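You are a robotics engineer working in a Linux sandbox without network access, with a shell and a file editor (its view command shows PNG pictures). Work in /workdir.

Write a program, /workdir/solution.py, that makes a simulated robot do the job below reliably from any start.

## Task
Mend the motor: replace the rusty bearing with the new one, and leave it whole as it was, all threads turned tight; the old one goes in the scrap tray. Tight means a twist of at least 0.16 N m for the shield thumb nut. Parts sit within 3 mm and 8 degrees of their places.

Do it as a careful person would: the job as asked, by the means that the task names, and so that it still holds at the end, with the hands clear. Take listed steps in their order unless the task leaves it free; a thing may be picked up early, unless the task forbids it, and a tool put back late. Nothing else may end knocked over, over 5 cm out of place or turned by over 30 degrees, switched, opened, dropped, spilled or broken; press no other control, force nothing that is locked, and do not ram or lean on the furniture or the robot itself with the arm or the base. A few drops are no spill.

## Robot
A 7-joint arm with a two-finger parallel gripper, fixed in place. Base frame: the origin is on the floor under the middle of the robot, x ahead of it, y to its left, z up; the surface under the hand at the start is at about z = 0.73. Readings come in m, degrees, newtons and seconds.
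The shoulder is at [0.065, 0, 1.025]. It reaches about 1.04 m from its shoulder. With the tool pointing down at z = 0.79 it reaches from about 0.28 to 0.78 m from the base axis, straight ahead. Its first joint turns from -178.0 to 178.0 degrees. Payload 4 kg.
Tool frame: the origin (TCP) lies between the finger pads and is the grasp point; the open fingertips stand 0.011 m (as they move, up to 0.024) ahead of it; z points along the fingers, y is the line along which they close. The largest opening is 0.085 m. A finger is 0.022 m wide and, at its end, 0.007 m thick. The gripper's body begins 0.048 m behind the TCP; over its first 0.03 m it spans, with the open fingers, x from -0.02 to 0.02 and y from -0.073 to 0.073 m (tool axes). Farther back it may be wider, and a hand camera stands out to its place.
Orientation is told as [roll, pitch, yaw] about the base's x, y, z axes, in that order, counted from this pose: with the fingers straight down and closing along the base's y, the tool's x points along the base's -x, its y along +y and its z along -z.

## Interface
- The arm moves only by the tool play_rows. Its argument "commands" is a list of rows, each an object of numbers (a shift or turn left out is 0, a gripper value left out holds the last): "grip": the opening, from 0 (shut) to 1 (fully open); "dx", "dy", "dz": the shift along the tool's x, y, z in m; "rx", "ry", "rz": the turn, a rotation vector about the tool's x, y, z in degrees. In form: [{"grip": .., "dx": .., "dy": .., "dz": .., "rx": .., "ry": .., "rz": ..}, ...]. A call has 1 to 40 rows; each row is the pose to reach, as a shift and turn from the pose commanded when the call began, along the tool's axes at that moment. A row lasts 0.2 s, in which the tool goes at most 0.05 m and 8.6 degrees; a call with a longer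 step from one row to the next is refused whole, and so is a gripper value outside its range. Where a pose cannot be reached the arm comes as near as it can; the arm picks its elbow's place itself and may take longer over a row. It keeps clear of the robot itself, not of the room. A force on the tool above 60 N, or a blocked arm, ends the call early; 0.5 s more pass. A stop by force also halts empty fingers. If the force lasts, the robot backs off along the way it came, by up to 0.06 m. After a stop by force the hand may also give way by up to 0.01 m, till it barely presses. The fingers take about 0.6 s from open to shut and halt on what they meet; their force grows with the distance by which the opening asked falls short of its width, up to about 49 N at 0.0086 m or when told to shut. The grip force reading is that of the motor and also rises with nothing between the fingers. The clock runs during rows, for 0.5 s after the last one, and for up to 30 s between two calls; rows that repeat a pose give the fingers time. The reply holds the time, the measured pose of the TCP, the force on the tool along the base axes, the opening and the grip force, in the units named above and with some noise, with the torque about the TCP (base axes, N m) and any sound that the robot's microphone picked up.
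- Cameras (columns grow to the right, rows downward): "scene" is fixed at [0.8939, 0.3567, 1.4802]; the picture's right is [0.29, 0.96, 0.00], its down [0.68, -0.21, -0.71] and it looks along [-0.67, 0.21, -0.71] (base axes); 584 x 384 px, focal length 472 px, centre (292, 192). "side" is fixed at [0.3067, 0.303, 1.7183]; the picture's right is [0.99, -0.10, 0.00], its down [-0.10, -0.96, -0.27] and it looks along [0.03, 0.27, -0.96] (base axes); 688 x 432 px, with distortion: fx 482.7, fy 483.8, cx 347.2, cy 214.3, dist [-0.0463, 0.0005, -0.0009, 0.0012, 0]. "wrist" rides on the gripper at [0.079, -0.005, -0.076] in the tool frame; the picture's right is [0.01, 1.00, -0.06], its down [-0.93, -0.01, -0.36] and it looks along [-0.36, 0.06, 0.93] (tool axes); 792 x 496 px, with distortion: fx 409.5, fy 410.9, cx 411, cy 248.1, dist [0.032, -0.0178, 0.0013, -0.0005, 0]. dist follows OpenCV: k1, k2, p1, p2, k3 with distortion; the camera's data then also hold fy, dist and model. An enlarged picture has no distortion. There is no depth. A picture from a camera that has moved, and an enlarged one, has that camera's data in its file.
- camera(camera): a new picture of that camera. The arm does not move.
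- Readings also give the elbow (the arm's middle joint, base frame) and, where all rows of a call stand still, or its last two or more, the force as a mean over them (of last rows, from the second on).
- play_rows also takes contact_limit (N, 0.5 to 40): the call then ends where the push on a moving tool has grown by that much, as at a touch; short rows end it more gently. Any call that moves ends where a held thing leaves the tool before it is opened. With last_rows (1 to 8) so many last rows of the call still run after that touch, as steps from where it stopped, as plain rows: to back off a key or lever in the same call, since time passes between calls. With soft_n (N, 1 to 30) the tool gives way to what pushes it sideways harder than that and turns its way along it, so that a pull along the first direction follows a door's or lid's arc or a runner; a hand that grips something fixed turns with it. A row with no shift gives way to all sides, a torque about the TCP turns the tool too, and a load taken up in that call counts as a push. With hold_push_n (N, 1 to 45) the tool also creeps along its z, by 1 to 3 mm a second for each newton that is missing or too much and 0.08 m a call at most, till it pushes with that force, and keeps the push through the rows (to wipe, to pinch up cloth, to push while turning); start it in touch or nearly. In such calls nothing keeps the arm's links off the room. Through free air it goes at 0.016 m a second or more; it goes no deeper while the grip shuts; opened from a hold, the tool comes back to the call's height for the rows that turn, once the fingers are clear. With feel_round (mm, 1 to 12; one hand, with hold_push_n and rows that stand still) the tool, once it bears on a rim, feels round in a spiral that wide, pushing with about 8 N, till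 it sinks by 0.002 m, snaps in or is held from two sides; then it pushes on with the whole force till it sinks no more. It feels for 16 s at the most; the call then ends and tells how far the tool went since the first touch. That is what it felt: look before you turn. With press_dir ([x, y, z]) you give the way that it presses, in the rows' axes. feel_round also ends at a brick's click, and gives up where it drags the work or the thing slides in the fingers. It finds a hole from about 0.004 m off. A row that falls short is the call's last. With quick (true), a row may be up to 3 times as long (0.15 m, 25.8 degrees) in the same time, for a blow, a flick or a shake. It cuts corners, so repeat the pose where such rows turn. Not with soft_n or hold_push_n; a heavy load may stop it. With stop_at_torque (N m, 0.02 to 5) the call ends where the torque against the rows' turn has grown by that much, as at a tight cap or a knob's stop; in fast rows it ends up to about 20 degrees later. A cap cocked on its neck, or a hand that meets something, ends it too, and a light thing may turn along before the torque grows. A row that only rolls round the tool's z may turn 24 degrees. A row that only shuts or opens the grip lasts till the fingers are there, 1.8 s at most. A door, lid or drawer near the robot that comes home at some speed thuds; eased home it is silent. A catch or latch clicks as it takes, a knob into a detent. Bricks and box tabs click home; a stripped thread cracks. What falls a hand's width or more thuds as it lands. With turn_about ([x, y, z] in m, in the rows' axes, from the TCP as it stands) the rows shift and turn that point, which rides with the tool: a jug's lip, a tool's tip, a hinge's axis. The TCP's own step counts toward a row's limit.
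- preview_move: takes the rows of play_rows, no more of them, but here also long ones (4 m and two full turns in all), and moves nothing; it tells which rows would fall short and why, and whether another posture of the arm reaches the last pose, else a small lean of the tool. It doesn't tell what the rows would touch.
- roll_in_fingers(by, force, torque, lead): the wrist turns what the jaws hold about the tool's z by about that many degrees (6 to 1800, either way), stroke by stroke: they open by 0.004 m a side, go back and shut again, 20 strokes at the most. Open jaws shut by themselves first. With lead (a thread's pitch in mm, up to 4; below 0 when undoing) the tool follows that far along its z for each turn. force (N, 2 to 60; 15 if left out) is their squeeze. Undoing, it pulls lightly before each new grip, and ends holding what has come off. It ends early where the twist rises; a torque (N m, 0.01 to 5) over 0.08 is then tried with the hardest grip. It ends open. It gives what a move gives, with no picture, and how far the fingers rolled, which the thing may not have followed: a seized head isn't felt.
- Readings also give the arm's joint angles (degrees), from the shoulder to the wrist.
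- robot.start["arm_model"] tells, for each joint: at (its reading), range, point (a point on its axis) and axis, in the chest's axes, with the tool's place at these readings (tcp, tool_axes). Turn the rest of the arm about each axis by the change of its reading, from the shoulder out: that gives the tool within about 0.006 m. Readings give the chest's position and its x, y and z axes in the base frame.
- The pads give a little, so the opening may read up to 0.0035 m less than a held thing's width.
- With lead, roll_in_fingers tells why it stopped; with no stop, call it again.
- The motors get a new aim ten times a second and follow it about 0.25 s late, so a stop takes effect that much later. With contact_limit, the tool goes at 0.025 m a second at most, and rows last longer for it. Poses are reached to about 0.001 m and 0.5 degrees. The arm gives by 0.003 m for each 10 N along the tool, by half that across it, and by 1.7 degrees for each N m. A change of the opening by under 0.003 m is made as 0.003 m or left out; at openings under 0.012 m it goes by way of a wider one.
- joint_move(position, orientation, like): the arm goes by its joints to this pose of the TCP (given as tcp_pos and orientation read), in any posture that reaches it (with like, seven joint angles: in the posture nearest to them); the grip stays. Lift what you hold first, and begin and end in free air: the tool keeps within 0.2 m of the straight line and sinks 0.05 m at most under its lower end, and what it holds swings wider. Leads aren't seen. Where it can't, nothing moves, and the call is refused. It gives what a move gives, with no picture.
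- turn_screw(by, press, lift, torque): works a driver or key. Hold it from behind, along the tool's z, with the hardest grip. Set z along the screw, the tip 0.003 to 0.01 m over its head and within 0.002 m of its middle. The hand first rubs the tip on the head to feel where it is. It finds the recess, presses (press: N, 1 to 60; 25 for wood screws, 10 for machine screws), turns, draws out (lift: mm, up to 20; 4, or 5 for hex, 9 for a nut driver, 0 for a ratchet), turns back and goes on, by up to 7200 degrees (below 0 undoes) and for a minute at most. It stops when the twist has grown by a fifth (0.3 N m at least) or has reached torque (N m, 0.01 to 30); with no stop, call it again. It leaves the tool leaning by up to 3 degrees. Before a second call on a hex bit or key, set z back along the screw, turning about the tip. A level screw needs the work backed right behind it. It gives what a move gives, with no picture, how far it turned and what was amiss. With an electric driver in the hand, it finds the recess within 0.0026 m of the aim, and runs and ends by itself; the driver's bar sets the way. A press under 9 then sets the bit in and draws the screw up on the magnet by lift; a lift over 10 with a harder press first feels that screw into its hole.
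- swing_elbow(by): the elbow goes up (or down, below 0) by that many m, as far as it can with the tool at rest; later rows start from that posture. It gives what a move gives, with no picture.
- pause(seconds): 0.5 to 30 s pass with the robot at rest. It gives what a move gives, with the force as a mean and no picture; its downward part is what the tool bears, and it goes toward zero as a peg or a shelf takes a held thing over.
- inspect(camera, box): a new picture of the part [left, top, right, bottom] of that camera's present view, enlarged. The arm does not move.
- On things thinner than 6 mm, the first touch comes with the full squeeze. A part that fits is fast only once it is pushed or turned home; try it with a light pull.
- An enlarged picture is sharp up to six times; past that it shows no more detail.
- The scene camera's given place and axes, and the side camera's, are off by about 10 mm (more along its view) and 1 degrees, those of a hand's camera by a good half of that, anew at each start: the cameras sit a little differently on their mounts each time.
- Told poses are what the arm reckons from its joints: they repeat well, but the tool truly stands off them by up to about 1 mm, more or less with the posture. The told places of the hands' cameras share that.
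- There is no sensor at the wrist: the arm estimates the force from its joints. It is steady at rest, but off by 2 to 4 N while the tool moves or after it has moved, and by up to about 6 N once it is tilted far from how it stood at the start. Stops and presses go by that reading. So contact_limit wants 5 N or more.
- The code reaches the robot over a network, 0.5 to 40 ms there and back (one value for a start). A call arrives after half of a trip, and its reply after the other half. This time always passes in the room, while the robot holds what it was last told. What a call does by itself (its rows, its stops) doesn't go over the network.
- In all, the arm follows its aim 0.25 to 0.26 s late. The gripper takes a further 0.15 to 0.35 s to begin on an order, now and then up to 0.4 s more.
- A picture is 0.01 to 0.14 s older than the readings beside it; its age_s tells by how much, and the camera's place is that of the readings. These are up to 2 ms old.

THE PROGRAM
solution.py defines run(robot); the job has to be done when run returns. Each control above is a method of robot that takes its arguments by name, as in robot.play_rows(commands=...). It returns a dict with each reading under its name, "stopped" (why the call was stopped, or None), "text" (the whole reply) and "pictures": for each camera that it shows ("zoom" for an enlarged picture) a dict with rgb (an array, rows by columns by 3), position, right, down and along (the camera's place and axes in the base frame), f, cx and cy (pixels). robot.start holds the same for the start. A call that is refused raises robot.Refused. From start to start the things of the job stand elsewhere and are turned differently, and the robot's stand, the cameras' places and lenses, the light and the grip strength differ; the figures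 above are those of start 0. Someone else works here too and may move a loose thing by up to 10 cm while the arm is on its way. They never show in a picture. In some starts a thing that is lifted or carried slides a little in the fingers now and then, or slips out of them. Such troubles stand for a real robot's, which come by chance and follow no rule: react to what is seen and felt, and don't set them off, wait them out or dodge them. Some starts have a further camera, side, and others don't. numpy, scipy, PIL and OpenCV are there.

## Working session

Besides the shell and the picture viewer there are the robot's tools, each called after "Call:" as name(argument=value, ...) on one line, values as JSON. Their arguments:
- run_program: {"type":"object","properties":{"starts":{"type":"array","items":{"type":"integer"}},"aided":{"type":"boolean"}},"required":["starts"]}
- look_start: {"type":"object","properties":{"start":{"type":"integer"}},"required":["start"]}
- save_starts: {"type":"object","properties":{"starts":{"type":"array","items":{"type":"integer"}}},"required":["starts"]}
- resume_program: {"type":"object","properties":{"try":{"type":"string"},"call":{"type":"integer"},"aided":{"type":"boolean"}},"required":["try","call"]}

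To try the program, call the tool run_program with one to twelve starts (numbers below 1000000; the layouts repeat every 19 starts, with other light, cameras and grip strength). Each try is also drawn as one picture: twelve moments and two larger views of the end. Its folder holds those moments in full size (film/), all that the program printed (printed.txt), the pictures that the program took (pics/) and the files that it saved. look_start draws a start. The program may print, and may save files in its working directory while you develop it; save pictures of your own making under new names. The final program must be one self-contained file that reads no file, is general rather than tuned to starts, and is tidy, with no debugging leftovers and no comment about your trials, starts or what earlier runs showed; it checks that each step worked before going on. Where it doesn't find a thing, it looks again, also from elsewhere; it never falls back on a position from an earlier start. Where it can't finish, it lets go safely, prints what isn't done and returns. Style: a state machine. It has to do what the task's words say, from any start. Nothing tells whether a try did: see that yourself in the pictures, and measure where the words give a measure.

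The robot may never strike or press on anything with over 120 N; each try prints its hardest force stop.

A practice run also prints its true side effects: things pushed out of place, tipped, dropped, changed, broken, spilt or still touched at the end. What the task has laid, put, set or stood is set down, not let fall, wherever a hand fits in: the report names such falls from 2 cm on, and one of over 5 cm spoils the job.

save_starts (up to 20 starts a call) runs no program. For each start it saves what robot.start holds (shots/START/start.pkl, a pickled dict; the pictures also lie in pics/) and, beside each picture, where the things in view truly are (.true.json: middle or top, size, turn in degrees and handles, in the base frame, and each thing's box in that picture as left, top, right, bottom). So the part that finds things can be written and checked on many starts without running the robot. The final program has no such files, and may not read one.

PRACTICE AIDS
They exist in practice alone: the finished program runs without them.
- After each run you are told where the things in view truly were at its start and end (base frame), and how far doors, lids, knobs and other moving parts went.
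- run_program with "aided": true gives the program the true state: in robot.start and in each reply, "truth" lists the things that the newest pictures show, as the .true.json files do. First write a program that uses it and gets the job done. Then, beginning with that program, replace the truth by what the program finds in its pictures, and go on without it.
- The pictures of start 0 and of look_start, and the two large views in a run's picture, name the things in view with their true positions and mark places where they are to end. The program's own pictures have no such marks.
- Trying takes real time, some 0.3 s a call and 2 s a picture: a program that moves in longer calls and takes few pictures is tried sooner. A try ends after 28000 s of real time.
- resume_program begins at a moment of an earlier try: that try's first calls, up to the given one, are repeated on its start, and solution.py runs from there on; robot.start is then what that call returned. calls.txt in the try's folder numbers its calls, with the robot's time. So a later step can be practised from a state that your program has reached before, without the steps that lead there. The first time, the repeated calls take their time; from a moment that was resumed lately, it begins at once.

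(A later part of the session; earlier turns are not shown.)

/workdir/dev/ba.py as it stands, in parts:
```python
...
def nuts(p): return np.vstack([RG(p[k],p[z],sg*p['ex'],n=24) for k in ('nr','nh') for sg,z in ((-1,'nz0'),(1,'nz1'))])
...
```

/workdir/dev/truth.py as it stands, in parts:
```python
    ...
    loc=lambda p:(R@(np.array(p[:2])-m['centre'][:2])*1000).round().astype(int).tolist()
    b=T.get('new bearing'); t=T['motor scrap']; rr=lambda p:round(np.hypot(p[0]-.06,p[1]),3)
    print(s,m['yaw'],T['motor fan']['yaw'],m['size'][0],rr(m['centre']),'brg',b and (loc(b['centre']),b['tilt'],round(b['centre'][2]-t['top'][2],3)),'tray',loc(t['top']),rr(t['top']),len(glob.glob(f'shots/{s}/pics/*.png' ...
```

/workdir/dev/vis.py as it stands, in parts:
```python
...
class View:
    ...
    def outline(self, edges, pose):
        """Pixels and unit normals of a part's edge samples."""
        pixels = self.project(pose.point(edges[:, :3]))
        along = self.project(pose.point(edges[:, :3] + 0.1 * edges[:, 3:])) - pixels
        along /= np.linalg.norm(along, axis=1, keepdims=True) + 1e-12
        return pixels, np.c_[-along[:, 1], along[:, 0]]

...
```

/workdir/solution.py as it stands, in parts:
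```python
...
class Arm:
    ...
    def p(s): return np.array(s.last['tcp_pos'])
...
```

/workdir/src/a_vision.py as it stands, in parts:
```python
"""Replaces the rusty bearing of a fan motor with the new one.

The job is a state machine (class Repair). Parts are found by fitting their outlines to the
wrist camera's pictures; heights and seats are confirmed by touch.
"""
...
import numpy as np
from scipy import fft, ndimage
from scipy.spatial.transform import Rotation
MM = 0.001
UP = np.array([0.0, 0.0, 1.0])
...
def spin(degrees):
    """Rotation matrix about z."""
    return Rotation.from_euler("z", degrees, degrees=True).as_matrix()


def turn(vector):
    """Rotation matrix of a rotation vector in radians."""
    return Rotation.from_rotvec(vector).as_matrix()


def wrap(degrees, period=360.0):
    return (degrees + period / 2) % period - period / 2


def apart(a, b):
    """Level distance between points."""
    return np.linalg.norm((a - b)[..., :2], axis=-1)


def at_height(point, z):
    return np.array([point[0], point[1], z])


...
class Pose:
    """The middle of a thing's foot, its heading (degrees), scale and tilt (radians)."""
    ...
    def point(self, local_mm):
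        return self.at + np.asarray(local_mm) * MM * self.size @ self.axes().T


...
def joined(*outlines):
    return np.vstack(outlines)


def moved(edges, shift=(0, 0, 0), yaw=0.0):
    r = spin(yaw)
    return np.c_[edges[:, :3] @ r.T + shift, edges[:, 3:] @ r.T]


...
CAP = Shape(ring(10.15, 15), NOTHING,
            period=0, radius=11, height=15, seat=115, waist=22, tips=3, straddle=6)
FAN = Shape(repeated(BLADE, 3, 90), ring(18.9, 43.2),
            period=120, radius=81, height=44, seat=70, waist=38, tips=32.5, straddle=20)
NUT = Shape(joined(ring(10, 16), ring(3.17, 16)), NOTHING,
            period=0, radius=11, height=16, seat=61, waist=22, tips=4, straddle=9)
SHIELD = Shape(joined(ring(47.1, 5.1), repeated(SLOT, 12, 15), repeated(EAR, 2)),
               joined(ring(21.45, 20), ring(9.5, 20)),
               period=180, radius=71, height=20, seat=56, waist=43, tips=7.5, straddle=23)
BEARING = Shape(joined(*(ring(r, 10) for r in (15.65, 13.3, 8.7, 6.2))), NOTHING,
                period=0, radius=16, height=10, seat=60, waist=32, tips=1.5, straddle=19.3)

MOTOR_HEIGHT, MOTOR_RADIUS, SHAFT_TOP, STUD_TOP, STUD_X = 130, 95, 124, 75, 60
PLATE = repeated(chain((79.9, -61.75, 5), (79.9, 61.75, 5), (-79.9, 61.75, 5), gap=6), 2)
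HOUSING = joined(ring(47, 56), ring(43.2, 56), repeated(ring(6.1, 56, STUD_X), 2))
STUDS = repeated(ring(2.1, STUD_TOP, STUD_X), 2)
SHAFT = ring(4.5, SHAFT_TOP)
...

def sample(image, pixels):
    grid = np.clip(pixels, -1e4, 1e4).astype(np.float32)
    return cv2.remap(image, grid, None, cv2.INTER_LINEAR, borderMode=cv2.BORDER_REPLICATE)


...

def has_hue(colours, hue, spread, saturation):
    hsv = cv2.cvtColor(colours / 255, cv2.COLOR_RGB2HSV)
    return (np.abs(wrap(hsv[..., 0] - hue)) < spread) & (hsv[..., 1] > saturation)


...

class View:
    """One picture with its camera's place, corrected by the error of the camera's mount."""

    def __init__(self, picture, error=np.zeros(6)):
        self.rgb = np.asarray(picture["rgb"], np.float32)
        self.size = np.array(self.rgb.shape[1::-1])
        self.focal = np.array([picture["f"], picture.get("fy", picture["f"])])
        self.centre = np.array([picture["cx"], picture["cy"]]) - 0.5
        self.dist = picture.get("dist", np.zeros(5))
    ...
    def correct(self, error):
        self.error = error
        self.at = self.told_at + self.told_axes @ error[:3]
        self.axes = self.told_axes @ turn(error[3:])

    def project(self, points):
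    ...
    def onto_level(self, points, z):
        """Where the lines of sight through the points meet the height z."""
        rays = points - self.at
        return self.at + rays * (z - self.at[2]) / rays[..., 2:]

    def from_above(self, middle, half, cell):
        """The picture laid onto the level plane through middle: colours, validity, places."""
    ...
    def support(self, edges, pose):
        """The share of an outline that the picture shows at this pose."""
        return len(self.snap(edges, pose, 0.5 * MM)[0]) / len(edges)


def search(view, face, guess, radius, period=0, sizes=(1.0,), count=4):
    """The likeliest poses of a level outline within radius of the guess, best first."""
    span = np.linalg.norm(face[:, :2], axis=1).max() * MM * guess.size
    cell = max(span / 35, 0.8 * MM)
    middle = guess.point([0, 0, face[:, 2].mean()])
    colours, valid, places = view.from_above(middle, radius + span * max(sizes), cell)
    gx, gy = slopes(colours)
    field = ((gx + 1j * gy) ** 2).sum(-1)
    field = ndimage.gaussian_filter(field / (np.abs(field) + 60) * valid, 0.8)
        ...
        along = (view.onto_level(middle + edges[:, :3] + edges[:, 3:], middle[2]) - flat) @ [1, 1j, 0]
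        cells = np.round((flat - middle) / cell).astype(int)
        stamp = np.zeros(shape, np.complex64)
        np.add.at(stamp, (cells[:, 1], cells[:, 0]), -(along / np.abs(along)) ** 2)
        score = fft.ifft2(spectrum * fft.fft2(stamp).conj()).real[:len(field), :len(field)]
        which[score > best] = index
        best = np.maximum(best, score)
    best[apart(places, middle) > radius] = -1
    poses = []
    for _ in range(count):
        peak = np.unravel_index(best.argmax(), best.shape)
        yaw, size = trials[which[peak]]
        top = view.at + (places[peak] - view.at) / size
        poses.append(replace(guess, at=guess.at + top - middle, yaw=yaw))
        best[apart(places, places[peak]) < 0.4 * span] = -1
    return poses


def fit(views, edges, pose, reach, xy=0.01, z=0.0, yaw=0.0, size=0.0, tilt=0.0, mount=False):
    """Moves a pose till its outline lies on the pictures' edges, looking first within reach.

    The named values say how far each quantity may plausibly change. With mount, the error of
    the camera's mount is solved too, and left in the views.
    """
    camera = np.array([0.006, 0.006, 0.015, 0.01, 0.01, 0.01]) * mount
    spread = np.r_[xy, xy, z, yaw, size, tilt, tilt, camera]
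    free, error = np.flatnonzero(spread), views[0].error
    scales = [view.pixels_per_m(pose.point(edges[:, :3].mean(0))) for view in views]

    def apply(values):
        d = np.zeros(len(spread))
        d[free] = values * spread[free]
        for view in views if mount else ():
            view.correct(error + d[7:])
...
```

```bash
cd /workdir && python3 - <<'EOF'
s=open('src/a_vision.py').read()
old=s[s.index("        top = view.at + (places[peak]"):s.index("        best[apart(places, places[peak])")]
new='''        foot = places[peak] - (middle - guess.at) * size
        poses.append(Pose(foot, yaw, guess.size * size))
'''
s=s.replace(old,new)
old=s[s.index("def has_hue"):s.index("class View")]
new='''def tint(colours):
    """The shares of red, green and blue, which shade leaves alone."""
    return (colours + 3) / (colours + 3).sum(-1, keepdims=True)


'''
s=s.replace(old,new).replace("waist=32, tips=1.5","waist=32, tips=1.2")
s+='''

def recognise(view, shape, guess, radius, taken=(), sizes=(1.0,), **freedom):
    """The pose of a part within radius of the guess, or None; taken lists circles to pass over."""
    def refined(pose):
        return fit([view], shape.face, pose, 3 * MM, yaw=5 * bool(shape.period), **freedom)

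    def merit(pose):
        hidden = any(apart(pose.at, at) < r for at, r in taken)
        return 0 if hidden else view.support(shape.face, pose)

    poses = [guess] + search(view, shape.face, guess, radius, shape.period, sizes, taken)
    best = max(map(refined, poses), key=merit)
    return best if merit(best) > 0.5 else None


def find_tray(view, middle):
    """The pose of the red tray whose rim lies level with middle, x along its long side, or None."""
    cell = 1.5 * MM
    colours, valid, places = view.from_above(middle, 0.25, cell)
    shares = tint(colours)
    red = (shares[..., 0] > 0.43) & (shares[..., 1] - shares[..., 2] < 0.1) & valid
    red = ndimage.binary_opening(ndimage.binary_fill_holes(ndimage.binary_closing(red)), iterations=8)
    border = ~ndimage.binary_erosion(valid, iterations=2)
    labels, count = ndimage.label(red)
    for blob in (labels == label for label in range(1, count + 1)):
        centre, sides, yaw = cv2.minAreaRect(places[blob][:, :2].astype(np.float32))
        solid = blob.sum() * cell ** 2 > 0.8 * sides[0] * sides[1] and not border[blob].any()
        if solid and 0.055 < min(sides) < 0.105 and 0.075 < max(sides) < 0.14:
            return Pose(np.array([*centre, middle[2]]), yaw + 90 * (sides[1] > sides[0]))
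    return None
'''
s=s.replace("period=0, sizes=(1.0,), count=4):","period, sizes, taken):").replace("range(count):\n        peak","range(6):\n        peak")
s=s.replace("    poses = []\n","    for at, r in taken:\n        best[apart(places, at) < r] = -1\n    poses = []\n")
open('src/a_vision.py','w').write(s)
EOF
cat > src/b_arm.py <<'EOF'


# ---------------------------------------------------------------- the arm

SHOULDER = np.array([0.06, 0.0, 1.025])
WRIST_REACH, HAND_LENGTH = 0.728, 0.31
ZERO_ORIENTATION = np.diag([-1.0, 1.0, -1.0])
FULL_OPENING = 0.085
TOUCH = 7.0  # N


class Setback(Exception):
    """A step did not work out."""


def azimuth(point):
    return math.degrees(math.atan2(point[1] - SHOULDER[1], point[0] - SHOULDER[0]))


def fingertip(width):
    """How far the fingertips stand ahead of the TCP at this opening."""
    return math.sqrt(0.055 ** 2 - (width / 2 - 0.0072) ** 2) - 0.031


def in_reach(at, direction=-UP):
    return np.linalg.norm(at - HAND_LENGTH * direction - SHOULDER, axis=-1) < WRIST_REACH


def hand_axes(at, heading):
    """Fingers down, camera toward the heading, leaning outward as far as the reach demands."""
    hinge = spin(azimuth(at)) @ [0, -1, 0]
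    for lean in np.radians(range(45)):
        axes = turn(hinge * lean) @ spin(heading) @ np.diag([1.0, -1.0, -1.0])
        if in_reach(at, axes[:, 2]):
            return axes
    raise Setback("the place is out of reach")


class Arm:
    """The robot's moves in base axes. It keeps the pose last commanded, from which rows count."""

    def __init__(self, robot):
        self.robot = robot
        self.camera_error = np.zeros(6)
        self.read(robot.start)
        self.aim, self.aim_axes = self.at, self.axes

    def read(self, reply):
        self.at = np.array(reply["tcp_pos"])
        orientation = Rotation.from_euler("xyz", reply["orientation"], degrees=True)
        self.axes = orientation.as_matrix() @ ZERO_ORIENTATION
        self.force = np.array(reply["contact_force"])
        self.width = reply["gripper_width"]
        self.joints = reply["joint angles"]
        return reply["stopped"]

    def jump(self, at, axes):
        """Goes through free air, always to the same elbow-up posture, so that poses repeat."""
        bearing = azimuth(at)
        roll = wrap(math.degrees(math.atan2(axes[1, 0], axes[0, 0])) - bearing)
        like = [bearing, self.joints[1], 0, self.joints[3], 0, self.joints[5], roll]
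        orientation = Rotation.from_matrix(axes @ ZERO_ORIENTATION).as_euler("xyz", degrees=True)
        stopped = self.read(self.robot.joint_move(position=at.tolist(),
                                                  orientation=orientation.tolist(), like=like))
        self.aim, self.aim_axes = (self.at, self.axes) if stopped else (at, axes)
        if stopped:
            raise Setback("the arm met something on its way")

    def play(self, steps, **options):
        """Plays steps of (shift, roll in degrees, opening or None); True if they were cut short."""
        rows = []
        for shift, roll, width in steps:
            row = dict(zip(("dx", "dy", "dz"), (shift @ self.aim_axes).tolist()), rz=float(roll))
            if width is not None:
                row["grip"] = float(min(width / FULL_OPENING, 1))
            rows.append(row)
        reply = self.robot.play_rows(commands=rows, **options)
        stopped = self.read(reply)
        if "out of reach" in reply["text"]:
            self.aim, self.aim_axes = self.at, self.axes
            raise Setback("the move left the arm's reach")
        if not stopped:
            self.aim, self.aim_axes = self.aim + shift, self.aim_axes @ spin(roll)
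        elif "contact_limit" in options:
            self.aim = self.aim + shift * ((self.at - self.aim) @ shift) / (shift @ shift)
        else:
            self.aim, self.aim_axes = self.at, self.axes
        return bool(stopped)

    def shift(self, by, step=0.03, **options):
        """A straight move; True if it was cut short."""
        count = int(np.clip(math.ceil(np.linalg.norm(by) / step), 1, 40))
        return self.play([(by * i / count, 0, None) for i in range(1, count + 1)], **options)

    def feel(self, by, step=0.005):
        """A straight move that ends at a touch; True if it touched."""
        return self.shift(by, step, contact_limit=TOUCH)

    def touch_down(self, z):
        """Sinks till it touches, expecting that with the TCP at z; tells how much higher it did."""
        drop = self.aim[2] - z - 6 * MM
        if drop > 6 * MM:
            self.feel(-drop * UP)
        if not self.feel((z - 14 * MM - self.aim[2]) * UP, 2 * MM):
            return -math.inf
        return self.at[2] - z

    def rise(self, z):
        """Goes straight up to z; where the reach ends first, it leans for the rest."""
        top = z
        while top > self.aim[2] and not in_reach(at_height(self.aim, top - 0.015), self.aim_axes[:, 2]):
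            top -= 5 * MM
        if top > self.aim[2] + MM:
            self.shift((top - self.aim[2]) * UP)

    def relax(self):
        """Takes back what the arm is pushing or pulling with."""
        self.shift((self.at[2] - self.aim[2]) * UP, 0.01)

    def grip(self, width):
        self.play([(0 * UP, 0, width)])

    def view(self):
        return View(self.robot.camera(camera="wrist")["pictures"]["wrist"], self.camera_error)

    def close_up(self, view, edges, pose):
        """An enlarged picture of the part of the wrist camera's view that holds the outline."""
        pixels = view.project(pose.point(edges[:, :3]))
        low, high = pixels.min(0), pixels.max(0)
        extent = view.size * np.clip(((high - low + 40) / view.size).max(), 0.25, 1)
        if extent[0] > 0.75 * view.size[0]:
            return view
        corner = np.clip((low + high - extent) / 2, 0, view.size - extent)
        box = np.r_[corner, corner + extent].astype(int).tolist()
        return View(self.robot.inspect(camera="wrist", box=box)["pictures"]["zoom"], self.camera_error)
EOF
cat > src/c_job.py <<'EOF'


# ---------------------------------------------------------------- the job

BENCH_Z = 0.74  # rough height of the work; the true one is measured
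TRAY_RADIUS, TRAY_RIM, TRAY_FLOOR = 0.065, 0.021, 0.004
STROKE, PITCH = 120, 1 * MM  # a wider stroke would swing the knuckles into the shaft
TIGHTENING = 0.3  # N m
TRIES = 5


class Place(Enum):
    MOTOR = auto()
    HAND = auto()
    BENCH = auto()
    TRAY = auto()


class State(Enum):
    FIND_MOTOR = auto()
    CALIBRATE = auto()
    SURVEY = auto()
    CHOOSE = auto()
    TAKE_OFF = auto()
    PARK = auto()
    DISCARD = auto()
    FETCH = auto()
    MOUNT = auto()
    SECURE = auto()
    INSPECT = auto()
    RECOVER = auto()
    GIVE_UP = auto()
    END = auto()


@dataclass(eq=False)
class Part:
    name: str
    shape: Shape
    x: float = 0.0            # where its seat lies along the motor's x, mm
    place: Place = Place.MOTOR
    secured: bool = True      # known to sit home and fast
    twist: float = 0.0        # its heading on the motor, degrees
    pose: Pose = None         # where it was last known to be
    spot: np.ndarray = None   # where it waits on the bench


@dataclass
class Hold:
    """How a part sits in the hand, in tool axes, and how the camera saw it when it was gripped."""
    foot: np.ndarray
    axes: np.ndarray
    seen: tuple = None


class Repair:
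    """Each state is the method of its name, and returns the next state."""

    def __init__(self, robot):
        self.robot, self.arm = robot, Arm(robot)
        self.old = Part("rusty bearing", BEARING)
        self.new = Part("new bearing", BEARING, place=Place.BENCH, secured=False)
        self.shield, self.fan, self.cap = Part("shield", SHIELD), Part("fan", FAN), Part("cap", CAP)
        self.nuts = [Part("first nut", NUT, -STUD_X), Part("second nut", NUT, STUD_X)]
        self.stack = [self.new, self.shield, *self.nuts, self.fan, self.cap]
        self.part = self.hold = self.motor = self.tray = self.cells = self.room = None

    def run(self):
        state, setbacks = State.FIND_MOTOR, Counter()
        while state is not State.END:
            try:
                state = getattr(self, state.name.lower())()
            except (Setback, self.robot.Refused) as trouble:
                print(f"{state.name}, {self.part.name if self.part else 'motor'}: {trouble}")
                setbacks[state, self.part] += 1
                if state is State.GIVE_UP:
                    return
                state = State.RECOVER if setbacks[state, self.part] < TRIES else State.GIVE_UP

    # ------------------------------------------------------------ states

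    def find_motor(self):
        """Looks down on one likely place after another till the wrist camera sees the fan."""
        self.arm.grip(FULL_OPENING)
        self.arm.rise(BENCH_Z + 0.29)
        for place in self.likely_places():
            at = at_height(place, BENCH_Z + 0.29)
            self.arm.jump(at, hand_axes(at, azimuth(at) + 120))
            fan = recognise(self.arm.view(), FAN, Pose(place), 0.22,
                            sizes=np.geomspace(0.8, 1.25, 9), size=0.05)
            if fan:
                self.motor = Pose(at_height(fan.at, BENCH_Z), fan.yaw, fan.size)
                return State.CALIBRATE
        raise Setback("it is not to be seen")

    def calibrate(self):
        """Solves the motor's pose and size and the camera's mount from views and one touch."""
        arm, motor, views = self.arm, self.motor, []
        crown = joined(self.seated(FAN), self.seated(CAP))
        for height, heading in ((0.27, 120), (0.21, 40), (0.25, -140), (0.19, -70)):
            at = at_height(motor.at, BENCH_Z + height)
            arm.jump(at, hand_axes(at, azimuth(at) + heading))
            view = arm.view()
            fan = recognise(view, FAN, replace(motor, at=motor.point([0, 0, FAN.seat])), 0.04,
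                            sizes=np.geomspace(0.8, 1.25, 9), size=0.05)
            if not fan:
                raise Setback("it went out of sight")
            views.append((arm.close_up(view, joined(crown, PLATE), motor), fan))
        motor = triangulate(views, motor)
        views = [view for view, _ in views]
        motor = fit(views, crown, motor, 3 * MM, z=0.01, yaw=5, size=0.05, mount=True)
        yaws = azimuth(motor.at) + np.arange(-105, 75, 0.5)
        yaw = max(yaws, key=lambda a: sum(v.support(PLATE, replace(motor, yaw=a)) for v in views))
        self.fan.twist = wrap(motor.yaw - yaw, FAN.period)
        edges = joined(moved(crown, yaw=self.fan.twist), PLATE)
        self.motor = fit(views, edges, replace(motor, yaw=yaw), 2 * MM,
                         z=0.01, yaw=2, size=0.02, mount=True)
        arm.grip(CAP.straddle * self.mm)
        self.travel(self.motor.at, height=BENCH_Z + 0.19)
        if not arm.feel(-0.075 * UP, 2 * MM):
            raise Setback("the cap is not where it was seen")
        top = arm.at[2] - fingertip(arm.width)
        arm.rise(BENCH_Z + 0.19)
        error = top - self.motor.point([0, 0, MOTOR_HEIGHT])[2]
        for view in views:
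            view.correct(view.error + np.r_[error * UP @ views[-1].told_axes, 0, 0, 0])
        summit = fit(views, moved(edges, [0, 0, -MOTOR_HEIGHT]),
                     replace(self.motor, at=at_height(self.motor.at, top)), 2 * MM,
                     yaw=2, size=0.02, mount=True)
        self.motor = replace(summit, at=summit.point([0, 0, -MOTOR_HEIGHT]))
        if min(view.support(edges, self.motor) for view in views) < 0.4:
            raise Setback("its pictures do not agree")
        arm.camera_error = views[0].error
        return State.SURVEY

    def survey(self):
        """Finds the tray and the new bearing, and bare bench for the parts that come off."""
        arm, cell, bare = self.arm, 4 * MM, False
        arm.grip(FULL_OPENING)
        for x in (-200, 200):
            middle = self.motor.point([x, 0, 0])
            self.travel(middle, height=self.floor + 0.26)
            view = arm.view()
            colours, valid, self.cells = view.from_above(self.motor.at, 0.5, cell)
            shares = tint(cv2.GaussianBlur(colours, (0, 0), 0.7))
            usual = np.median(shares[valid & (apart(self.cells, middle) < 0.09)], axis=0)
            bare = bare | valid & (np.linalg.norm(shares - usual, axis=-1) < 0.03)
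            self.tray = self.tray or find_tray(view, middle + TRAY_RIM * UP)
            self.new.pose = self.new.pose or self.spot_on_bench(view, self.new, middle, 0.25)
        bare |= apart(self.cells, self.motor.at) < MOTOR_RADIUS * self.mm
        labels, _ = ndimage.label(ndimage.median_filter(bare, 3))
        bare = labels == labels[len(bare) // 2, len(bare) // 2]
        self.room = cell * (ndimage.distance_transform_edt(bare) - ndimage.distance_transform_edt(~bare))
        if not self.tray:
            self.locate_tray()
        if not self.new.pose:
            self.locate(self.new)
        for part in (self.fan, self.shield, self.cap, *self.nuts):
            part.spot = self.free_spot(part)
        return State.CHOOSE

    def choose(self):
        """Strips the motor from the top till the old bearing is scrapped, then builds it up."""
        if self.old.place is not Place.TRAY:
            self.part = next((p for p in reversed(self.stack) if p.place is Place.MOTOR), self.old)
            return State.TAKE_OFF if self.part.place is Place.MOTOR else State.FETCH
        self.part = next((p for p in self.stack if not p.secured), None)
        if not self.part:
            return State.INSPECT
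        return State.SECURE if self.part.place is Place.MOTOR else State.FETCH

    def take_off(self):
        part, shape = self.part, self.part.shape
        self.arm.grip(self.opening(shape))
        self.locate_motor()
        part.pose, part.secured = self.seat(part), False
        if shape is NUT:
            self.unscrew(part)
        else:
            self.grasp(part, self.motor.yaw)
            self.pull(part, (SHAFT_TOP + 4 - shape.seat) * self.mm)
        part.place = Place.HAND
        self.arm.rise(self.clear_height())
        self.check_grip()
        return State.DISCARD if part is self.old else State.PARK

    def park(self):
        part = self.part
        self.set_down(Pose(part.spot, self.motor.yaw + part.twist, self.motor.size), self.motor.yaw)
        part.place = Place.BENCH
        self.arm.rise(self.floor + 0.1)
        if not self.spot_on_bench(self.arm.view(), part, part.pose.at, 0.02):
            raise Setback("it does not stand where it was put")
        return State.CHOOSE

    def discard(self):
        self.locate_tray()
        bearing = azimuth(self.tray.at)
        self.set_down(Pose(at_height(self.tray.at, self.floor + TRAY_FLOOR), 0, self.motor.size),
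                      bearing + wrap(self.tray.yaw + 90 - bearing, 180))
        self.part.place = Place.BENCH
        self.check_scrapped()
        return State.CHOOSE

    def fetch(self):
        part = self.part
        self.arm.grip(self.opening(part.shape))
        self.grasp(part, self.locate(part))
        part.place = Place.HAND
        self.arm.rise(self.clear_height())
        self.check_grip()
        return State.DISCARD if part is self.old else State.MOUNT

    def mount(self):
        """Lowers the part over its shaft or stud, trying round about where it catches."""
        arm, part, shape = self.arm, self.part, self.part.shape
        if shape.radius < 30:
            self.locate_motor()
        seat = self.seat(part)
        pin = STUD_TOP if shape is NUT else SHAFT_TOP
        rest = {NUT: 68, BEARING: 121, CAP: 118}.get(shape, shape.seat)
        slack = 1.8 * MM if shape is BEARING else 3 * MM
        heading = self.motor.yaw + (STROKE / 2 if shape is NUT else 0)
        self.travel(seat.at, heading)
        self.measure_hold()
        at, axes = self.hand_for(replace(seat, at=self.motor.point([part.x, 0, rest])), heading)
        arm.jump(at + ((pin - rest) * self.mm + 0.012) * UP, axes)
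        for offset in self.offsets():
            if offset.any():
                arm.shift(2 * MM * UP)
                arm.shift(at_height(at + offset, arm.aim[2]) - arm.aim)
            high = arm.touch_down(at[2])
            self.check_grip()
            if high < slack:
                break
        if high >= slack or high < -5 * MM and shape is not BEARING:
            raise Setback("it does not go on")
        if shape in (BEARING, CAP):
            self.push(at[2] - 4 * MM, 9)
        arm.grip(self.opening(shape))
        part.place, self.hold = Place.MOTOR, None
        return State.SECURE

    def secure(self):
        """Screws or presses the part home, and proves that by the height of its top."""
        part, shape = self.part, self.part.shape
        if shape is NUT:
            self.screw_on(part)
        high = self.touch_top(part)
        if shape in (BEARING, CAP) or shape is not NUT and high > MM:
            home = self.arm.at[2] - high
            self.push(home, 50 if shape in (BEARING, CAP) else 12, firmly=True)
            high = self.arm.at[2] - home
        self.arm.rise(self.clear_height())
        if abs(high) > 1.5 * MM:
            raise Setback("it does not sit home")
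        part.secured = True
        if self.stack[-1].secured is False and part in (self.new, self.nuts[1]):
            self.arm.grip(FULL_OPENING)
            self.locate_motor()
        return State.CHOOSE

    def inspect(self):
        self.arm.grip(FULL_OPENING)
        self.check_scrapped()
        self.locate_motor()
        self.travel(self.motor.at, height=self.floor + 0.25)
        print("The motor is mended.")
        return State.END

    def recover(self):
        return State.GIVE_UP

    def give_up(self):
        undone = [f"the {p.name} is not in place" for p in self.stack if not p.secured]
        if self.old.place is not Place.TRAY:
            undone.append("the rusty bearing is not in the tray")
        print("Not done:", "; ".join(undone) or "the last check")
        return State.END

    # ------------------------------------------------------------ the model of the bench

    @property
    def mm(self):
        """A millimetre of the shapes, in m."""
        return MM * self.motor.size

    @property
    def floor(self):
        return self.motor.at[2]

    @staticmethod
    def seated(shape, twist=0.0):
        return moved(joined(shape.face, shape.detail), [0, 0, shape.seat], twist)

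    def seat(self, part):
        return Pose(self.motor.point([part.x, 0, part.shape.seat]),
                    self.motor.yaw + part.twist, self.motor.size)

    def opening(self, shape):
        return shape.waist * self.mm + 0.012

    def motor_shape(self):
        """How the motor looks from above with the parts that are on it now."""
        top = self.seated(CAP) if self.cap.place is Place.MOTOR else SHAFT
        for part in (self.fan, self.shield):
            if part.place is Place.MOTOR:
                return replace(part.shape, face=moved(part.shape.face, [0, 0, part.shape.seat], part.twist),
                               detail=joined(PLATE, top, moved(part.shape.detail, [0, 0, part.shape.seat])))
        return replace(SHIELD, face=HOUSING, detail=joined(PLATE, top, STUDS))

    def obstacles(self, but):
        """Everything on the bench, or due to stand there, but one part: (foot, radius, height)."""
        things = [(self.motor.at, MOTOR_RADIUS * self.mm, MOTOR_HEIGHT * self.mm)]
        if self.tray:
            things.append((self.tray.at, TRAY_RADIUS, TRAY_RIM))
        for part in (*self.stack, self.old):
            at = part.pose.at if part.place is Place.BENCH and part.pose else part.spot
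            if part is not but and at is not None:
                things.append((at, part.shape.radius * self.mm, part.shape.height * self.mm))
        return things

    def hand_room(self, part, at, heading):
        """The least gap between other things and the hand as it grips the part there."""
        half = self.opening(part.shape) / 2
        pieces = [(0, half + 0.005, 0.0, 0.012), (0, half + 0.02, 0.03, 0.016),
                  (0, 0.055, 0.055, 0.02), (0.079, 0.025, 0.07, 0.025)]
        gaps = [apart(at + spin(heading) @ [x, side * y, 0], foot) - radius - girth
                for x, y, z, girth in pieces for side in (-1, 1)
                for foot, radius, height in self.obstacles(part)
                if part.shape.tips * self.mm + z < height + 0.008]
        return np.min(gaps, axis=0)

    def free_spot(self, part):
        """The bare place nearest to motor and robot that has room for the part and the hand."""
        radius = part.shape.radius * self.mm
        gaps = [apart(self.cells, foot) - r - radius for foot, r, _ in self.obstacles(part)]
        gaps += [self.room - max(radius, 0.03), self.hand_room(part, self.cells, self.motor.yaw)]
        cost = (apart(self.cells, self.motor.at) + 0.5 * apart(self.cells, SHOULDER)
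                - 50 * np.minimum(np.min(gaps, axis=0), 0.025))
        cost[~in_reach(self.cells + 0.21 * UP) | (apart(self.cells, SHOULDER) < 0.33)] = np.inf
        return self.cells[np.unravel_index(cost.argmin(), cost.shape)]

    def heading_for(self, part):
        """The heading at which a part on the bench is gripped best."""
        pose, shape = part.pose, part.shape
        usual = pose.yaw - part.twist if shape.period else self.motor.yaw
        usual = self.motor.yaw + wrap(usual - self.motor.yaw, shape.period or 360)

        def merit(heading):
            room = self.hand_room(part, pose.at, heading)
            across = hand_axes(pose.at + 0.06 * UP, heading)[:, 1]
            if pose.at[2] < self.floor - 5 * MM:
                for side in (-1, 1):
                    finger = pose.at + side * across * (self.opening(shape) / 2 + 0.005)
                    room = min(room, -self.room.flat[apart(self.cells, finger).argmin()] - 0.012)
            return min(room, 0.015) - 0.05 * abs(across[2]) - 1e-5 * abs(wrap(heading - usual))

        headings = usual + np.arange(-180, 180, 10)
        return max(headings[np.abs(wrap(headings - azimuth(pose.at))) < 165], key=merit)

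    # ------------------------------------------------------------ looking

    def likely_places(self):
        """Where the fixed cameras show a fan or are aimed, then places all round the robot."""
        level = BENCH_Z + FAN.seat * MM
        views = [View(self.robot.camera(camera=name)["pictures"][name])
                 for name in ("side", "scene") if name in self.robot.start["pictures"]]
        aims = [Pose(view.onto_level(view.at + view.axes[:, 2], level)) for view in views]
        fans = [recognise(view, FAN, aim, 0.4, sizes=(0.94, 1, 1.06), size=0.05)
                for view, aim in zip(views, aims)]
        places = [at_height(pose.at, level) for pose in fans + aims if pose]
        places += [at_height(SHOULDER, level) + spin(azimuth(self.arm.at) + side) @ [0.5, 0, 0]
                   for side in (0, 30, -30, 60, -60)]
        return [place for place in places if 0.3 < apart(place, SHOULDER) < 0.75]

    def lookouts(self, last):
        """Places to look for a thing: where it was last, round that, then round the motor."""
        places = [] if last is None else [at_height(last.at, self.floor)]
        places += [places[0] + spin(a) @ [0.09, 0, 0] for a in range(0, 360, 90) if last]
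        places += [self.motor.point([x, y, 0]) for x, y in
                   ((260, -90), (260, 90), (0, 110), (-260, 90), (-260, -90), (0, -110))]
        for index, place in enumerate(places):
            if 0.3 < apart(place, SHOULDER) < 0.88:
                self.travel(place, height=self.floor + 0.29 if index else None)
                yield self.arm.view(), place

    def locate_motor(self):
        shape = self.motor_shape()
        edges = joined(shape.face, shape.detail)
        for heading in (0, 0, 60, -60):
            self.travel(self.motor.at, self.motor.yaw + heading)
            view = self.arm.view()
            pose = recognise(view, shape, self.motor, 0.12)
            if pose:
                pose = fit([self.arm.close_up(view, edges, pose)], edges, pose, 1.5 * MM, yaw=3)
                shifted, self.motor = apart(pose.at, self.motor.at), pose
                if shifted < 0.01:
                    return
        raise Setback("the motor is not to be seen")

    def locate_tray(self):
        for view, place in self.lookouts(self.tray):
            tray = find_tray(view, place + TRAY_RIM * UP)
            if tray:
                self.tray = tray
                return view
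        raise Setback("the tray is not to be seen")

    def check_scrapped(self):
        view = self.locate_tray()
        guess = Pose(at_height(self.tray.at, self.floor + TRAY_FLOOR), 0, self.motor.size)
        if not recognise(view, BEARING, guess, 0.04, z=0.01):
            raise Setback("the old bearing does not show in the tray")
        self.old.place = Place.TRAY

    def spot_on_bench(self, view, part, place, radius):
        others = [p for p in (*self.stack, self.old)
                  if p is not part and p.pose and p.place in (Place.BENCH, Place.TRAY)]
        taken = [(p.pose.at, p.shape.radius * self.mm) for p in others] + [(self.motor.at, 0.06)]
        guess = Pose(at_height(place, self.floor), part.pose.yaw if part.pose else 0, self.motor.size)
        return recognise(view, part.shape, guess, radius, taken, z=0.005)

    def locate(self, part):
        """Finds a part on the bench and stops close above it; gives the heading to grip it at."""
        shape = part.shape
        edges = joined(shape.face, shape.detail)
        for view, place in self.lookouts(part.pose):
            pose = self.spot_on_bench(view, part, place, 0.16)
            if not pose:
                continue
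            part.pose = pose
            heading = self.heading_for(part)
            self.travel(pose.at, heading, pose.point([0, 0, shape.height])[2] + 0.055)
            view = self.arm.view()
            pose = recognise(view, shape, pose, 0.02, z=0.01)
            if pose:
                views = [self.arm.close_up(view, edges, pose)]
                yaw = 3 * bool(shape.period)
                pose = fit(views, edges, pose, MM, z=0.01, yaw=yaw)
                if abs(pose.at[2] - self.floor) < 4 * MM:
                    top = pose.point([0, 0, shape.height])
                    foot = views[0].onto_level(top, top[2] + self.floor - pose.at[2])
                    pose = fit(views, edges, replace(pose, at=at_height(foot, self.floor)), MM, yaw=yaw)
                part.pose = pose
                return heading
        raise Setback("it is not to be seen")

    def held_pose(self):
        axes = self.arm.axes @ self.hold.axes
        tilt = np.cross(UP, axes[:, 2])
        level = turn(-tilt) @ axes
        return Pose(self.arm.at + self.arm.axes @ self.hold.foot,
                    math.degrees(math.atan2(level[1, 0], level[0, 0])), self.motor.size, tuple(tilt[:2]))

    def measure_hold(self):
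        """Compares the held part with how it looked before, and follows any slide in the fingers."""
        arm, hold, shape = self.arm, self.hold, self.part.shape
        edges = joined(shape.face, shape.detail)
        pose = self.held_pose()
        view = arm.close_up(arm.view(), edges, pose)
        pose = fit([view], edges, pose, 1.5 * MM, xy=0.003, z=0.003, yaw=3 * bool(shape.period), tilt=0.05)
        seen = ((pose.at - arm.at) @ arm.axes, arm.axes.T @ pose.axes())
        hold.seen = seen
        return view, pose

    # ------------------------------------------------------------ handling

    def clear_height(self):
        """The TCP's height at which fingers and load pass over the motor."""
        hanging = max(0.024, self.hold.foot[2] if self.hold else 0)
        return self.floor + MOTOR_HEIGHT * self.mm + 0.025 + hanging

    def travel(self, place, heading=None, height=None):
        """Goes over everything to a pose above the place."""
        arm, clear = self.arm, self.clear_height()
        heading = self.motor.yaw if heading is None else heading
        at = at_height(place, height or clear)
        over = at_height(place, max(clear, at[2]))
        if apart(arm.aim, at) > 0.02 or arm.aim_axes[:, 0] @ spin(heading)[:, 0] < 0.9:
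            arm.rise(clear)
            if at[2] < clear:
                arm.jump(over, hand_axes(over, heading))
        arm.jump(at, hand_axes(at, heading))

    def grasp(self, part, heading):
        arm, shape = self.arm, part.shape
        tips = part.pose.point([0, 0, shape.tips])
        axes = hand_axes(tips + 0.07 * UP, heading)
        at = tips - axes[:, 2] * fingertip(shape.waist * self.mm) + 0.011 * abs(axes[2, 0]) * UP
        arm.jump(at_height(at, min(arm.aim[2], at[2] + 0.075)), axes)
        if arm.feel(at - arm.aim) and arm.at[2] > at[2] + 2 * MM:
            raise Setback("the fingers met something on their way down")
        arm.grip(0)
        foot = (part.pose.at - arm.at) @ arm.axes
        self.hold = Hold(foot * [1, 0, 1], axes.T @ part.pose.axes())
        self.check_grip()
        self.measure_hold()

    def check_grip(self):
        if not -4 * MM < self.arm.width - self.part.shape.waist * self.mm < 3 * MM:
            self.hold = None
            raise Setback("it is not in the fingers")

    def hand_for(self, pose, heading):
        """The tool's pose that puts the held part at the pose; a round part leaves the heading free."""
        axes = pose.axes() @ self.hold.axes.T
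        if not self.part.shape.period:
            axes = spin(heading - math.degrees(math.atan2(axes[1, 0], axes[0, 0]))) @ axes
        return pose.at - axes @ self.hold.foot, axes

    def set_down(self, pose, heading):
        arm = self.arm
        at, axes = self.hand_for(pose, heading)
        if not in_reach(at + 0.06 * UP, axes[:, 2]):
            axes = hand_axes(at + 0.06 * UP, heading)
            at = pose.at - axes @ self.hold.foot
        self.travel(at, heading)
        self.measure_hold()
        arm.jump(at + 0.04 * UP, axes)
        high = arm.touch_down(at[2])
        self.check_grip()
        if not -0.014 < high < 0.007:
            raise Setback("it does not come to stand")
        self.part.pose, self.hold = pose, None
        arm.grip(self.opening(self.part.shape))

    def pull(self, part, length):
        """Draws a gripped part up and off, never with more than the grip can hold."""
        arm = self.arm
        arm.shift((length + 0.012) * UP, 0.004, contact_limit=40)
        self.check_grip()

    def push(self, z, most, firmly=False):
        """Presses down till the TCP is at z, with most newtons at most, yielding to side loads."""
        arm, idle = self.arm, self.arm.force
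        for _ in range(50):
            before, load = arm.at[2], arm.force - idle
            arm.shift(np.r_[0.1 * MM * load[:2], -4 * MM], 2 * MM)
            stands = before - arm.at[2] < 0.5 * MM
            if arm.force[2] - idle[2] > most - 3 or arm.at[2] < z + 0.7 * MM and (stands or not firmly):
                break
        arm.shift(arm.at - arm.aim, 0.01)

    def touch_top(self, part):
        """Sets the fingertips on a mounted part; tells how far its top is above where it belongs."""
        arm, shape = self.arm, part.shape
        width = shape.straddle * self.mm
        at = self.seat(part).point([0, 0, shape.height]) + fingertip(width) * UP
        above = max(arm.aim[2] + (shape.height - shape.tips) * self.mm, at[2]) + 0.008
        arm.rise(above)
        arm.grip(width)
        arm.jump(at_height(at, above), hand_axes(at, self.motor.yaw))
        return arm.touch_down(at[2])

    @staticmethod
    def offsets():
        yield np.zeros(3)
        for radius, count in ((0.8 * MM, 6), (1.7 * MM, 10)):
            for index in range(count):
                yield spin(360 * index / count) @ [radius, 0, 0]

    # ------------------------------------------------------------ the nuts

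    def strokes(self, count, way, squeeze):
        """Turns the nut between the open fingers, stroke by stroke: way is 1 for on, -1 for off."""
        opened = NUT.waist * self.mm + 0.008
        parts = np.linspace(0, 1, 6)
        there = [(-way * PITCH * STROKE / 360 * f * UP, way * STROKE * f) for f in parts]
        stroke = [(*step, squeeze) for step in there] + [(*step, opened) for step in there[::-1]]
        for done in range(0, count, 3):
            if self.arm.play(stroke * min(3, count - done)):
                raise Setback("the hand was stopped while turning")

    def reach_for_nut(self, nut, tips, heading):
        arm = self.arm
        at = self.motor.point([nut.x, 0, tips]) + fingertip(NUT.waist * self.mm) * UP
        arm.rise(at[2] + 0.025)
        arm.grip(self.opening(NUT))
        if apart(arm.aim, at) > 0.01:
            self.travel(at, heading)
        arm.jump(at + 0.025 * UP, hand_axes(at, heading))
        if arm.feel(at - arm.aim):
            raise Setback("the fingers met something on their way down")

    def unscrew(self, nut):
        arm, light = self.arm, NUT.waist * self.mm - 5 * MM
        self.reach_for_nut(nut, 71, self.motor.yaw - STROKE / 2)
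        for count in (18, 2, 2, 6, 12):
            self.strokes(2, -1, 0)
            self.strokes(count, -1, light)
            arm.grip(0)
            arm.play([(PITCH * f / 3 * UP, -STROKE * f, None) for f in np.linspace(0.2, 1, 5)])
            self.check_grip()
            start = arm.at[2]
            arm.shift(3 * MM * UP, MM)
            if arm.at[2] - start > 1.8 * MM:
                self.hold = Hold((3.2 * self.mm + fingertip(arm.width)) * UP, arm.aim_axes.T)
                self.measure_hold()
                return self.pull(nut, 0)
            arm.shift(-(3 * MM + PITCH / 3) * UP)
            arm.grip(self.opening(NUT))
            arm.play([(0 * UP, STROKE * f, None) for f in np.linspace(0.2, 1, 5)])
        raise Setback("it does not come off")

    def screw_on(self, nut):
        """Runs the nut down with a light grip, which slips at the seat, then tightens it."""
        light, high = NUT.waist * self.mm - 5 * MM, 7 * self.mm
        for _ in range(4):
            self.reach_for_nut(nut, 71, self.motor.yaw + STROKE / 2)
            self.strokes(math.ceil(high / PITCH * 360 / STROKE) + 1, 1, light)
            high = self.touch_top(nut)
            if high < 0.8 * MM:
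                break
        else:
            raise Setback("it does not run down its thread")
        self.reach_for_nut(nut, 68, self.motor.yaw + 45)
        stopped = self.arm.read(self.robot.roll_in_fingers(by=450, force=20, torque=TIGHTENING, lead=PITCH / MM))
        self.arm.aim, self.arm.aim_axes = self.arm.at, self.arm.axes
        if "torque asked" not in (stopped or ""):
            raise Setback("it does not come tight")


def run(robot):
    Repair(robot).run()
EOF
cat >> src/a_vision.py <<'EOF'


def triangulate(sightings, motor):
    """A first motor pose and camera mount from (view, pose of the fan in it) pairs."""
    points = FAN.face[:, :3]
    pixels = [view.project(replace(fan, yaw=motor.yaw + wrap(fan.yaw - motor.yaw, FAN.period)).point(points))
              for view, fan in sightings]
    spread = np.r_[0.02, 0.02, 0.01, 5, 0.1, MOUNT_ERROR]

    def apply(values):
        d = values * spread
        for view, _ in sightings:
            view.correct(d[5:])
        return Pose(motor.at + d[:3], motor.yaw + d[3], 1 + d[4])

    def misfit(values):
        places = apply(values).point(points + [0, 0, FAN.seat])
        gaps = [view.project(places) - seen for (view, _), seen in zip(sightings, pixels)]
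        return np.r_[np.ravel(gaps) / 20, values]

    return apply(optimize.least_squares(misfit, np.zeros(len(spread))).x)
EOF
python3 - <<'EOF'
s=open('/workdir/src/a_vision.py').read()
s=s.replace("from scipy import fft, ndimage","from scipy import fft, ndimage, optimize")
s=s.replace("    camera = np.array([0.006, 0.006, 0.015, 0.01, 0.01, 0.01]) * mount\n    spread = np.r_[xy, xy, z, yaw, size, tilt, tilt, camera]","    spread = np.r_[xy, xy, z, yaw, size, tilt, tilt, MOUNT_ERROR * mount]")
s=s.replace("def sample(image","MOUNT_ERROR = np.array([0.006, 0.006, 0.015, 0.01, 0.01, 0.01])  # likely size, m and radians\n\n\ndef sample(image")
open('/workdir/src/a_vision.py','w').write(s)
EOF
grep -h "roll" runs/004_start0/printed.txt runs/010_start0/printed.txt | cut -c1-170 | head -12; head -12 runs/004_start0/printed.txt | cut -c1-200; grep -n "roll_in" runs/004_start0/solution.py runs/010_start0/solution.py | cut -c1-220
```

```text
roll t 112.4 p [0.3122, 0.5947, 0.829] o [0.1, 0.0, 9.8] F [-1.5, -0.7, 1.2] T [0.18, -0.21, 0.11] w 0.0316 0.0 j7 99.7 None ['mean force: [-1.58, -0.74, 1.18]', 'fingers
roll t 133.6 p [0.3118, 0.5946, 0.8293] o [0.1, 0.0, 9.6] F [-0.5, 0.4, 1.8] T [-0.04, -0.09, 0.1] w 0.0316 0.0 j7 102.0 None ['mean force: [-0.42, 0.25, 1.72]', 'fingers
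roll t 154.7 p [0.312, 0.5945, 0.8301] o [0.1, 0.1, 10.0] F [-0.3, -0.8, -0.2] T [0.03, -0.04, -0.13] w 0.0316 0.1 j7 104.2 None ['mean force: [-0.29, -0.86, -0.27]', 'fi
roll t 175.7 p [0.3117, 0.5945, 0.8306] o [0.0, -0.1, 10.1] F [0.3, -0.1, 1.0] T [0.05, 0.12, 0.01] w 0.0316 0.1 j7 105.5 None ['mean force: [0.17, -0.11, 1.01]', 'finger
roll t 196.7 p [0.3115, 0.5947, 0.8315] o [0.0, -0.3, 10.2] F [-1.3, -1.4, -1.5] T [0.25, -0.09, 0.05] w 0.0316 0.1 j7 106.4 None ['mean force: [-1.29, -1.29, -1.56]', 'f
roll t 218.0 p [0.3113, 0.5945, 0.8317] o [0.2, -0.4, 10.0] F [0.0, -0.9, 0.6] T [0.25, -0.09, -0.04] w 0.0316 0.1 j7 106.7 None ['mean force: [0.08, -0.84, 0.44]', 'fing
roll t 239.0 p [0.3112, 0.5944, 0.8323] o [0.5, -0.6, 10.0] F [-0.6, -0.4, 1.0] T [0.1, -0.06, -0.02] w 0.0313 0.1 j7 106.9 None ['mean force: [-0.65, -0.24, 0.92]', 'fin
roll t 260.1 p [0.3114, 0.5944, 0.8325] o [0.7, -0.6, 10.1] F [0.2, -1.2, 1.0] T [0.24, -0.02, 0.02] w 0.0313 0.0 j7 107.2 None ['mean force: [0.19, -1.22, 0.82]', 'finge
roll t 281.4 p [0.312, 0.5944, 0.833] o [0.9, -0.6, 10.3] F [0.3, 0.2, 2.8] T [0.06, 0.0, 0.07] w 0.0313 0.1 j7 107.6 None ['mean force: [0.25, 0.12, 2.55]', 'fingers rol
roll t 302.4 p [0.3115, 0.5943, 0.833] o [0.9, -0.3, 10.2] F [-1.1, -0.4, 1.1] T [0.14, -0.2, -0.07] w 0.0313 0.1 j7 107.8 None ['mean force: [-1.2, -0.39, 1.06]', 'finge
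roll t 323.4 p [0.3115, 0.5946, 0.8337] o [1.0, -0.1, 10.6] F [-2.1, 0.4, 1.2] T [0.03, -0.36, 0.02] w 0.0313 0.0 j7 108.5 None ['mean force: [-2.18, 0.45, 1.15]', 'finge
roll t 344.5 p [0.3112, 0.5946, 0.8338] o [0.9, 0.3, 11.0] F [-1.4, -1.4, 2.4] T [0.23, -0.14, -0.03] w 0.0313 0.0 j7 109.1 None ['mean force: [-1.37, -1.36, 2.34]', 'fin
{'stopped': None, 'text': 'would fall short: row 1 (row 1: joint 4 at its end (1 is at the shoulder); short by 0.125 m and 0.0 degrees; no clear posture reaches the last pose from here)', 'would fall 
jm t 83.6 p [0.3117, 0.5944, 0.8911] o [0.0, 0.1, -80.6] F [-0.6, -1.1, 1.4] T [0.13, -0.11, 0.04] w 0.0365 0.1 j7 25.0 None []
[0.311  0.5946 0.892 ] [60.4, 55.1, -18.1, 49.2, 15.1, 77.4, 25.0]
jm t 84.5 p [0.3113, 0.5943, 0.8715] o [0.1, 0.1, -80.6] F [0.9, -0.3, 3.3] T [-0.03, 0.1, 0.06] w 0.0365 0.0 j7 24.7 None []
[0.311  0.5946 0.872 ] [60.3, 56.0, -17.9, 51.1, 15.4, 74.7, 24.7]
jm t 88.8 p [0.311, 0.5945, 0.8717] o [-0.1, 0.2, 9.1] F [-1.2, -2.4, -0.6] T [0.32, -0.17, 0.05] w 0.0365 0.1 j7 97.4 None []
[0.311  0.5946 0.872 ] [48.1, 67.5, -64.9, 49.6, 56.8, 87.3, 97.4]
at nut t 91.3 p [0.3108, 0.5943, 0.8291] o [-0.1, 0.1, 9.1] F [-0.2, -0.8, 2.5] T [0.13, 0.0, 0.11] w 0.0365 0.0 j7 95.9 None []
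roll t 112.4 p [0.3122, 0.5947, 0.829] o [0.1, 0.0, 9.8] F [-1.5, -0.7, 1.2] T [0.18, -0.21, 0.11] w 0.0316 0.0 j7 99.7 None ['mean force: [-1.58, -0.74, 1.18]', 'fingers rolled: -180.0', 'strokes: 2'
    [([0.197, 0.576, 0.81], 120.0, 0), ([0.311, 0.595, 0.81], 65.0, 0)]
roll t 133.6 p [0.3118, 0.5946, 0.8293] o [0.1, 0.0, 9.6] F [-0.5, 0.4, 1.8] T [-0.04, -0.09, 0.1] w 0.0316 0.0 j7 102.0 None ['mean force: [-0.42, 0.25, 1.72]', 'fingers rolled: -180.0', 'strokes: 2'
    [([0.197, 0.576, 0.81], 120.0, 0), ([0.311, 0.595, 0.81], -115.0, 0)]
runs/004_start0/solution.py:80:        a.take(robot.roll_in_fingers(by=-180,force=30,torque=1.0,lead=-1.0)); a.show('roll'); tr(a,'shield thumb nut')
runs/010_start0/solution.py:152:            a.take(robot.roll_in_fingers(by=180,force=20,torque=tq,lead=1.0)); a.show(f'roll{tq}'); print(a.last['stopped']); tr(a,'shield thumb nut')
```

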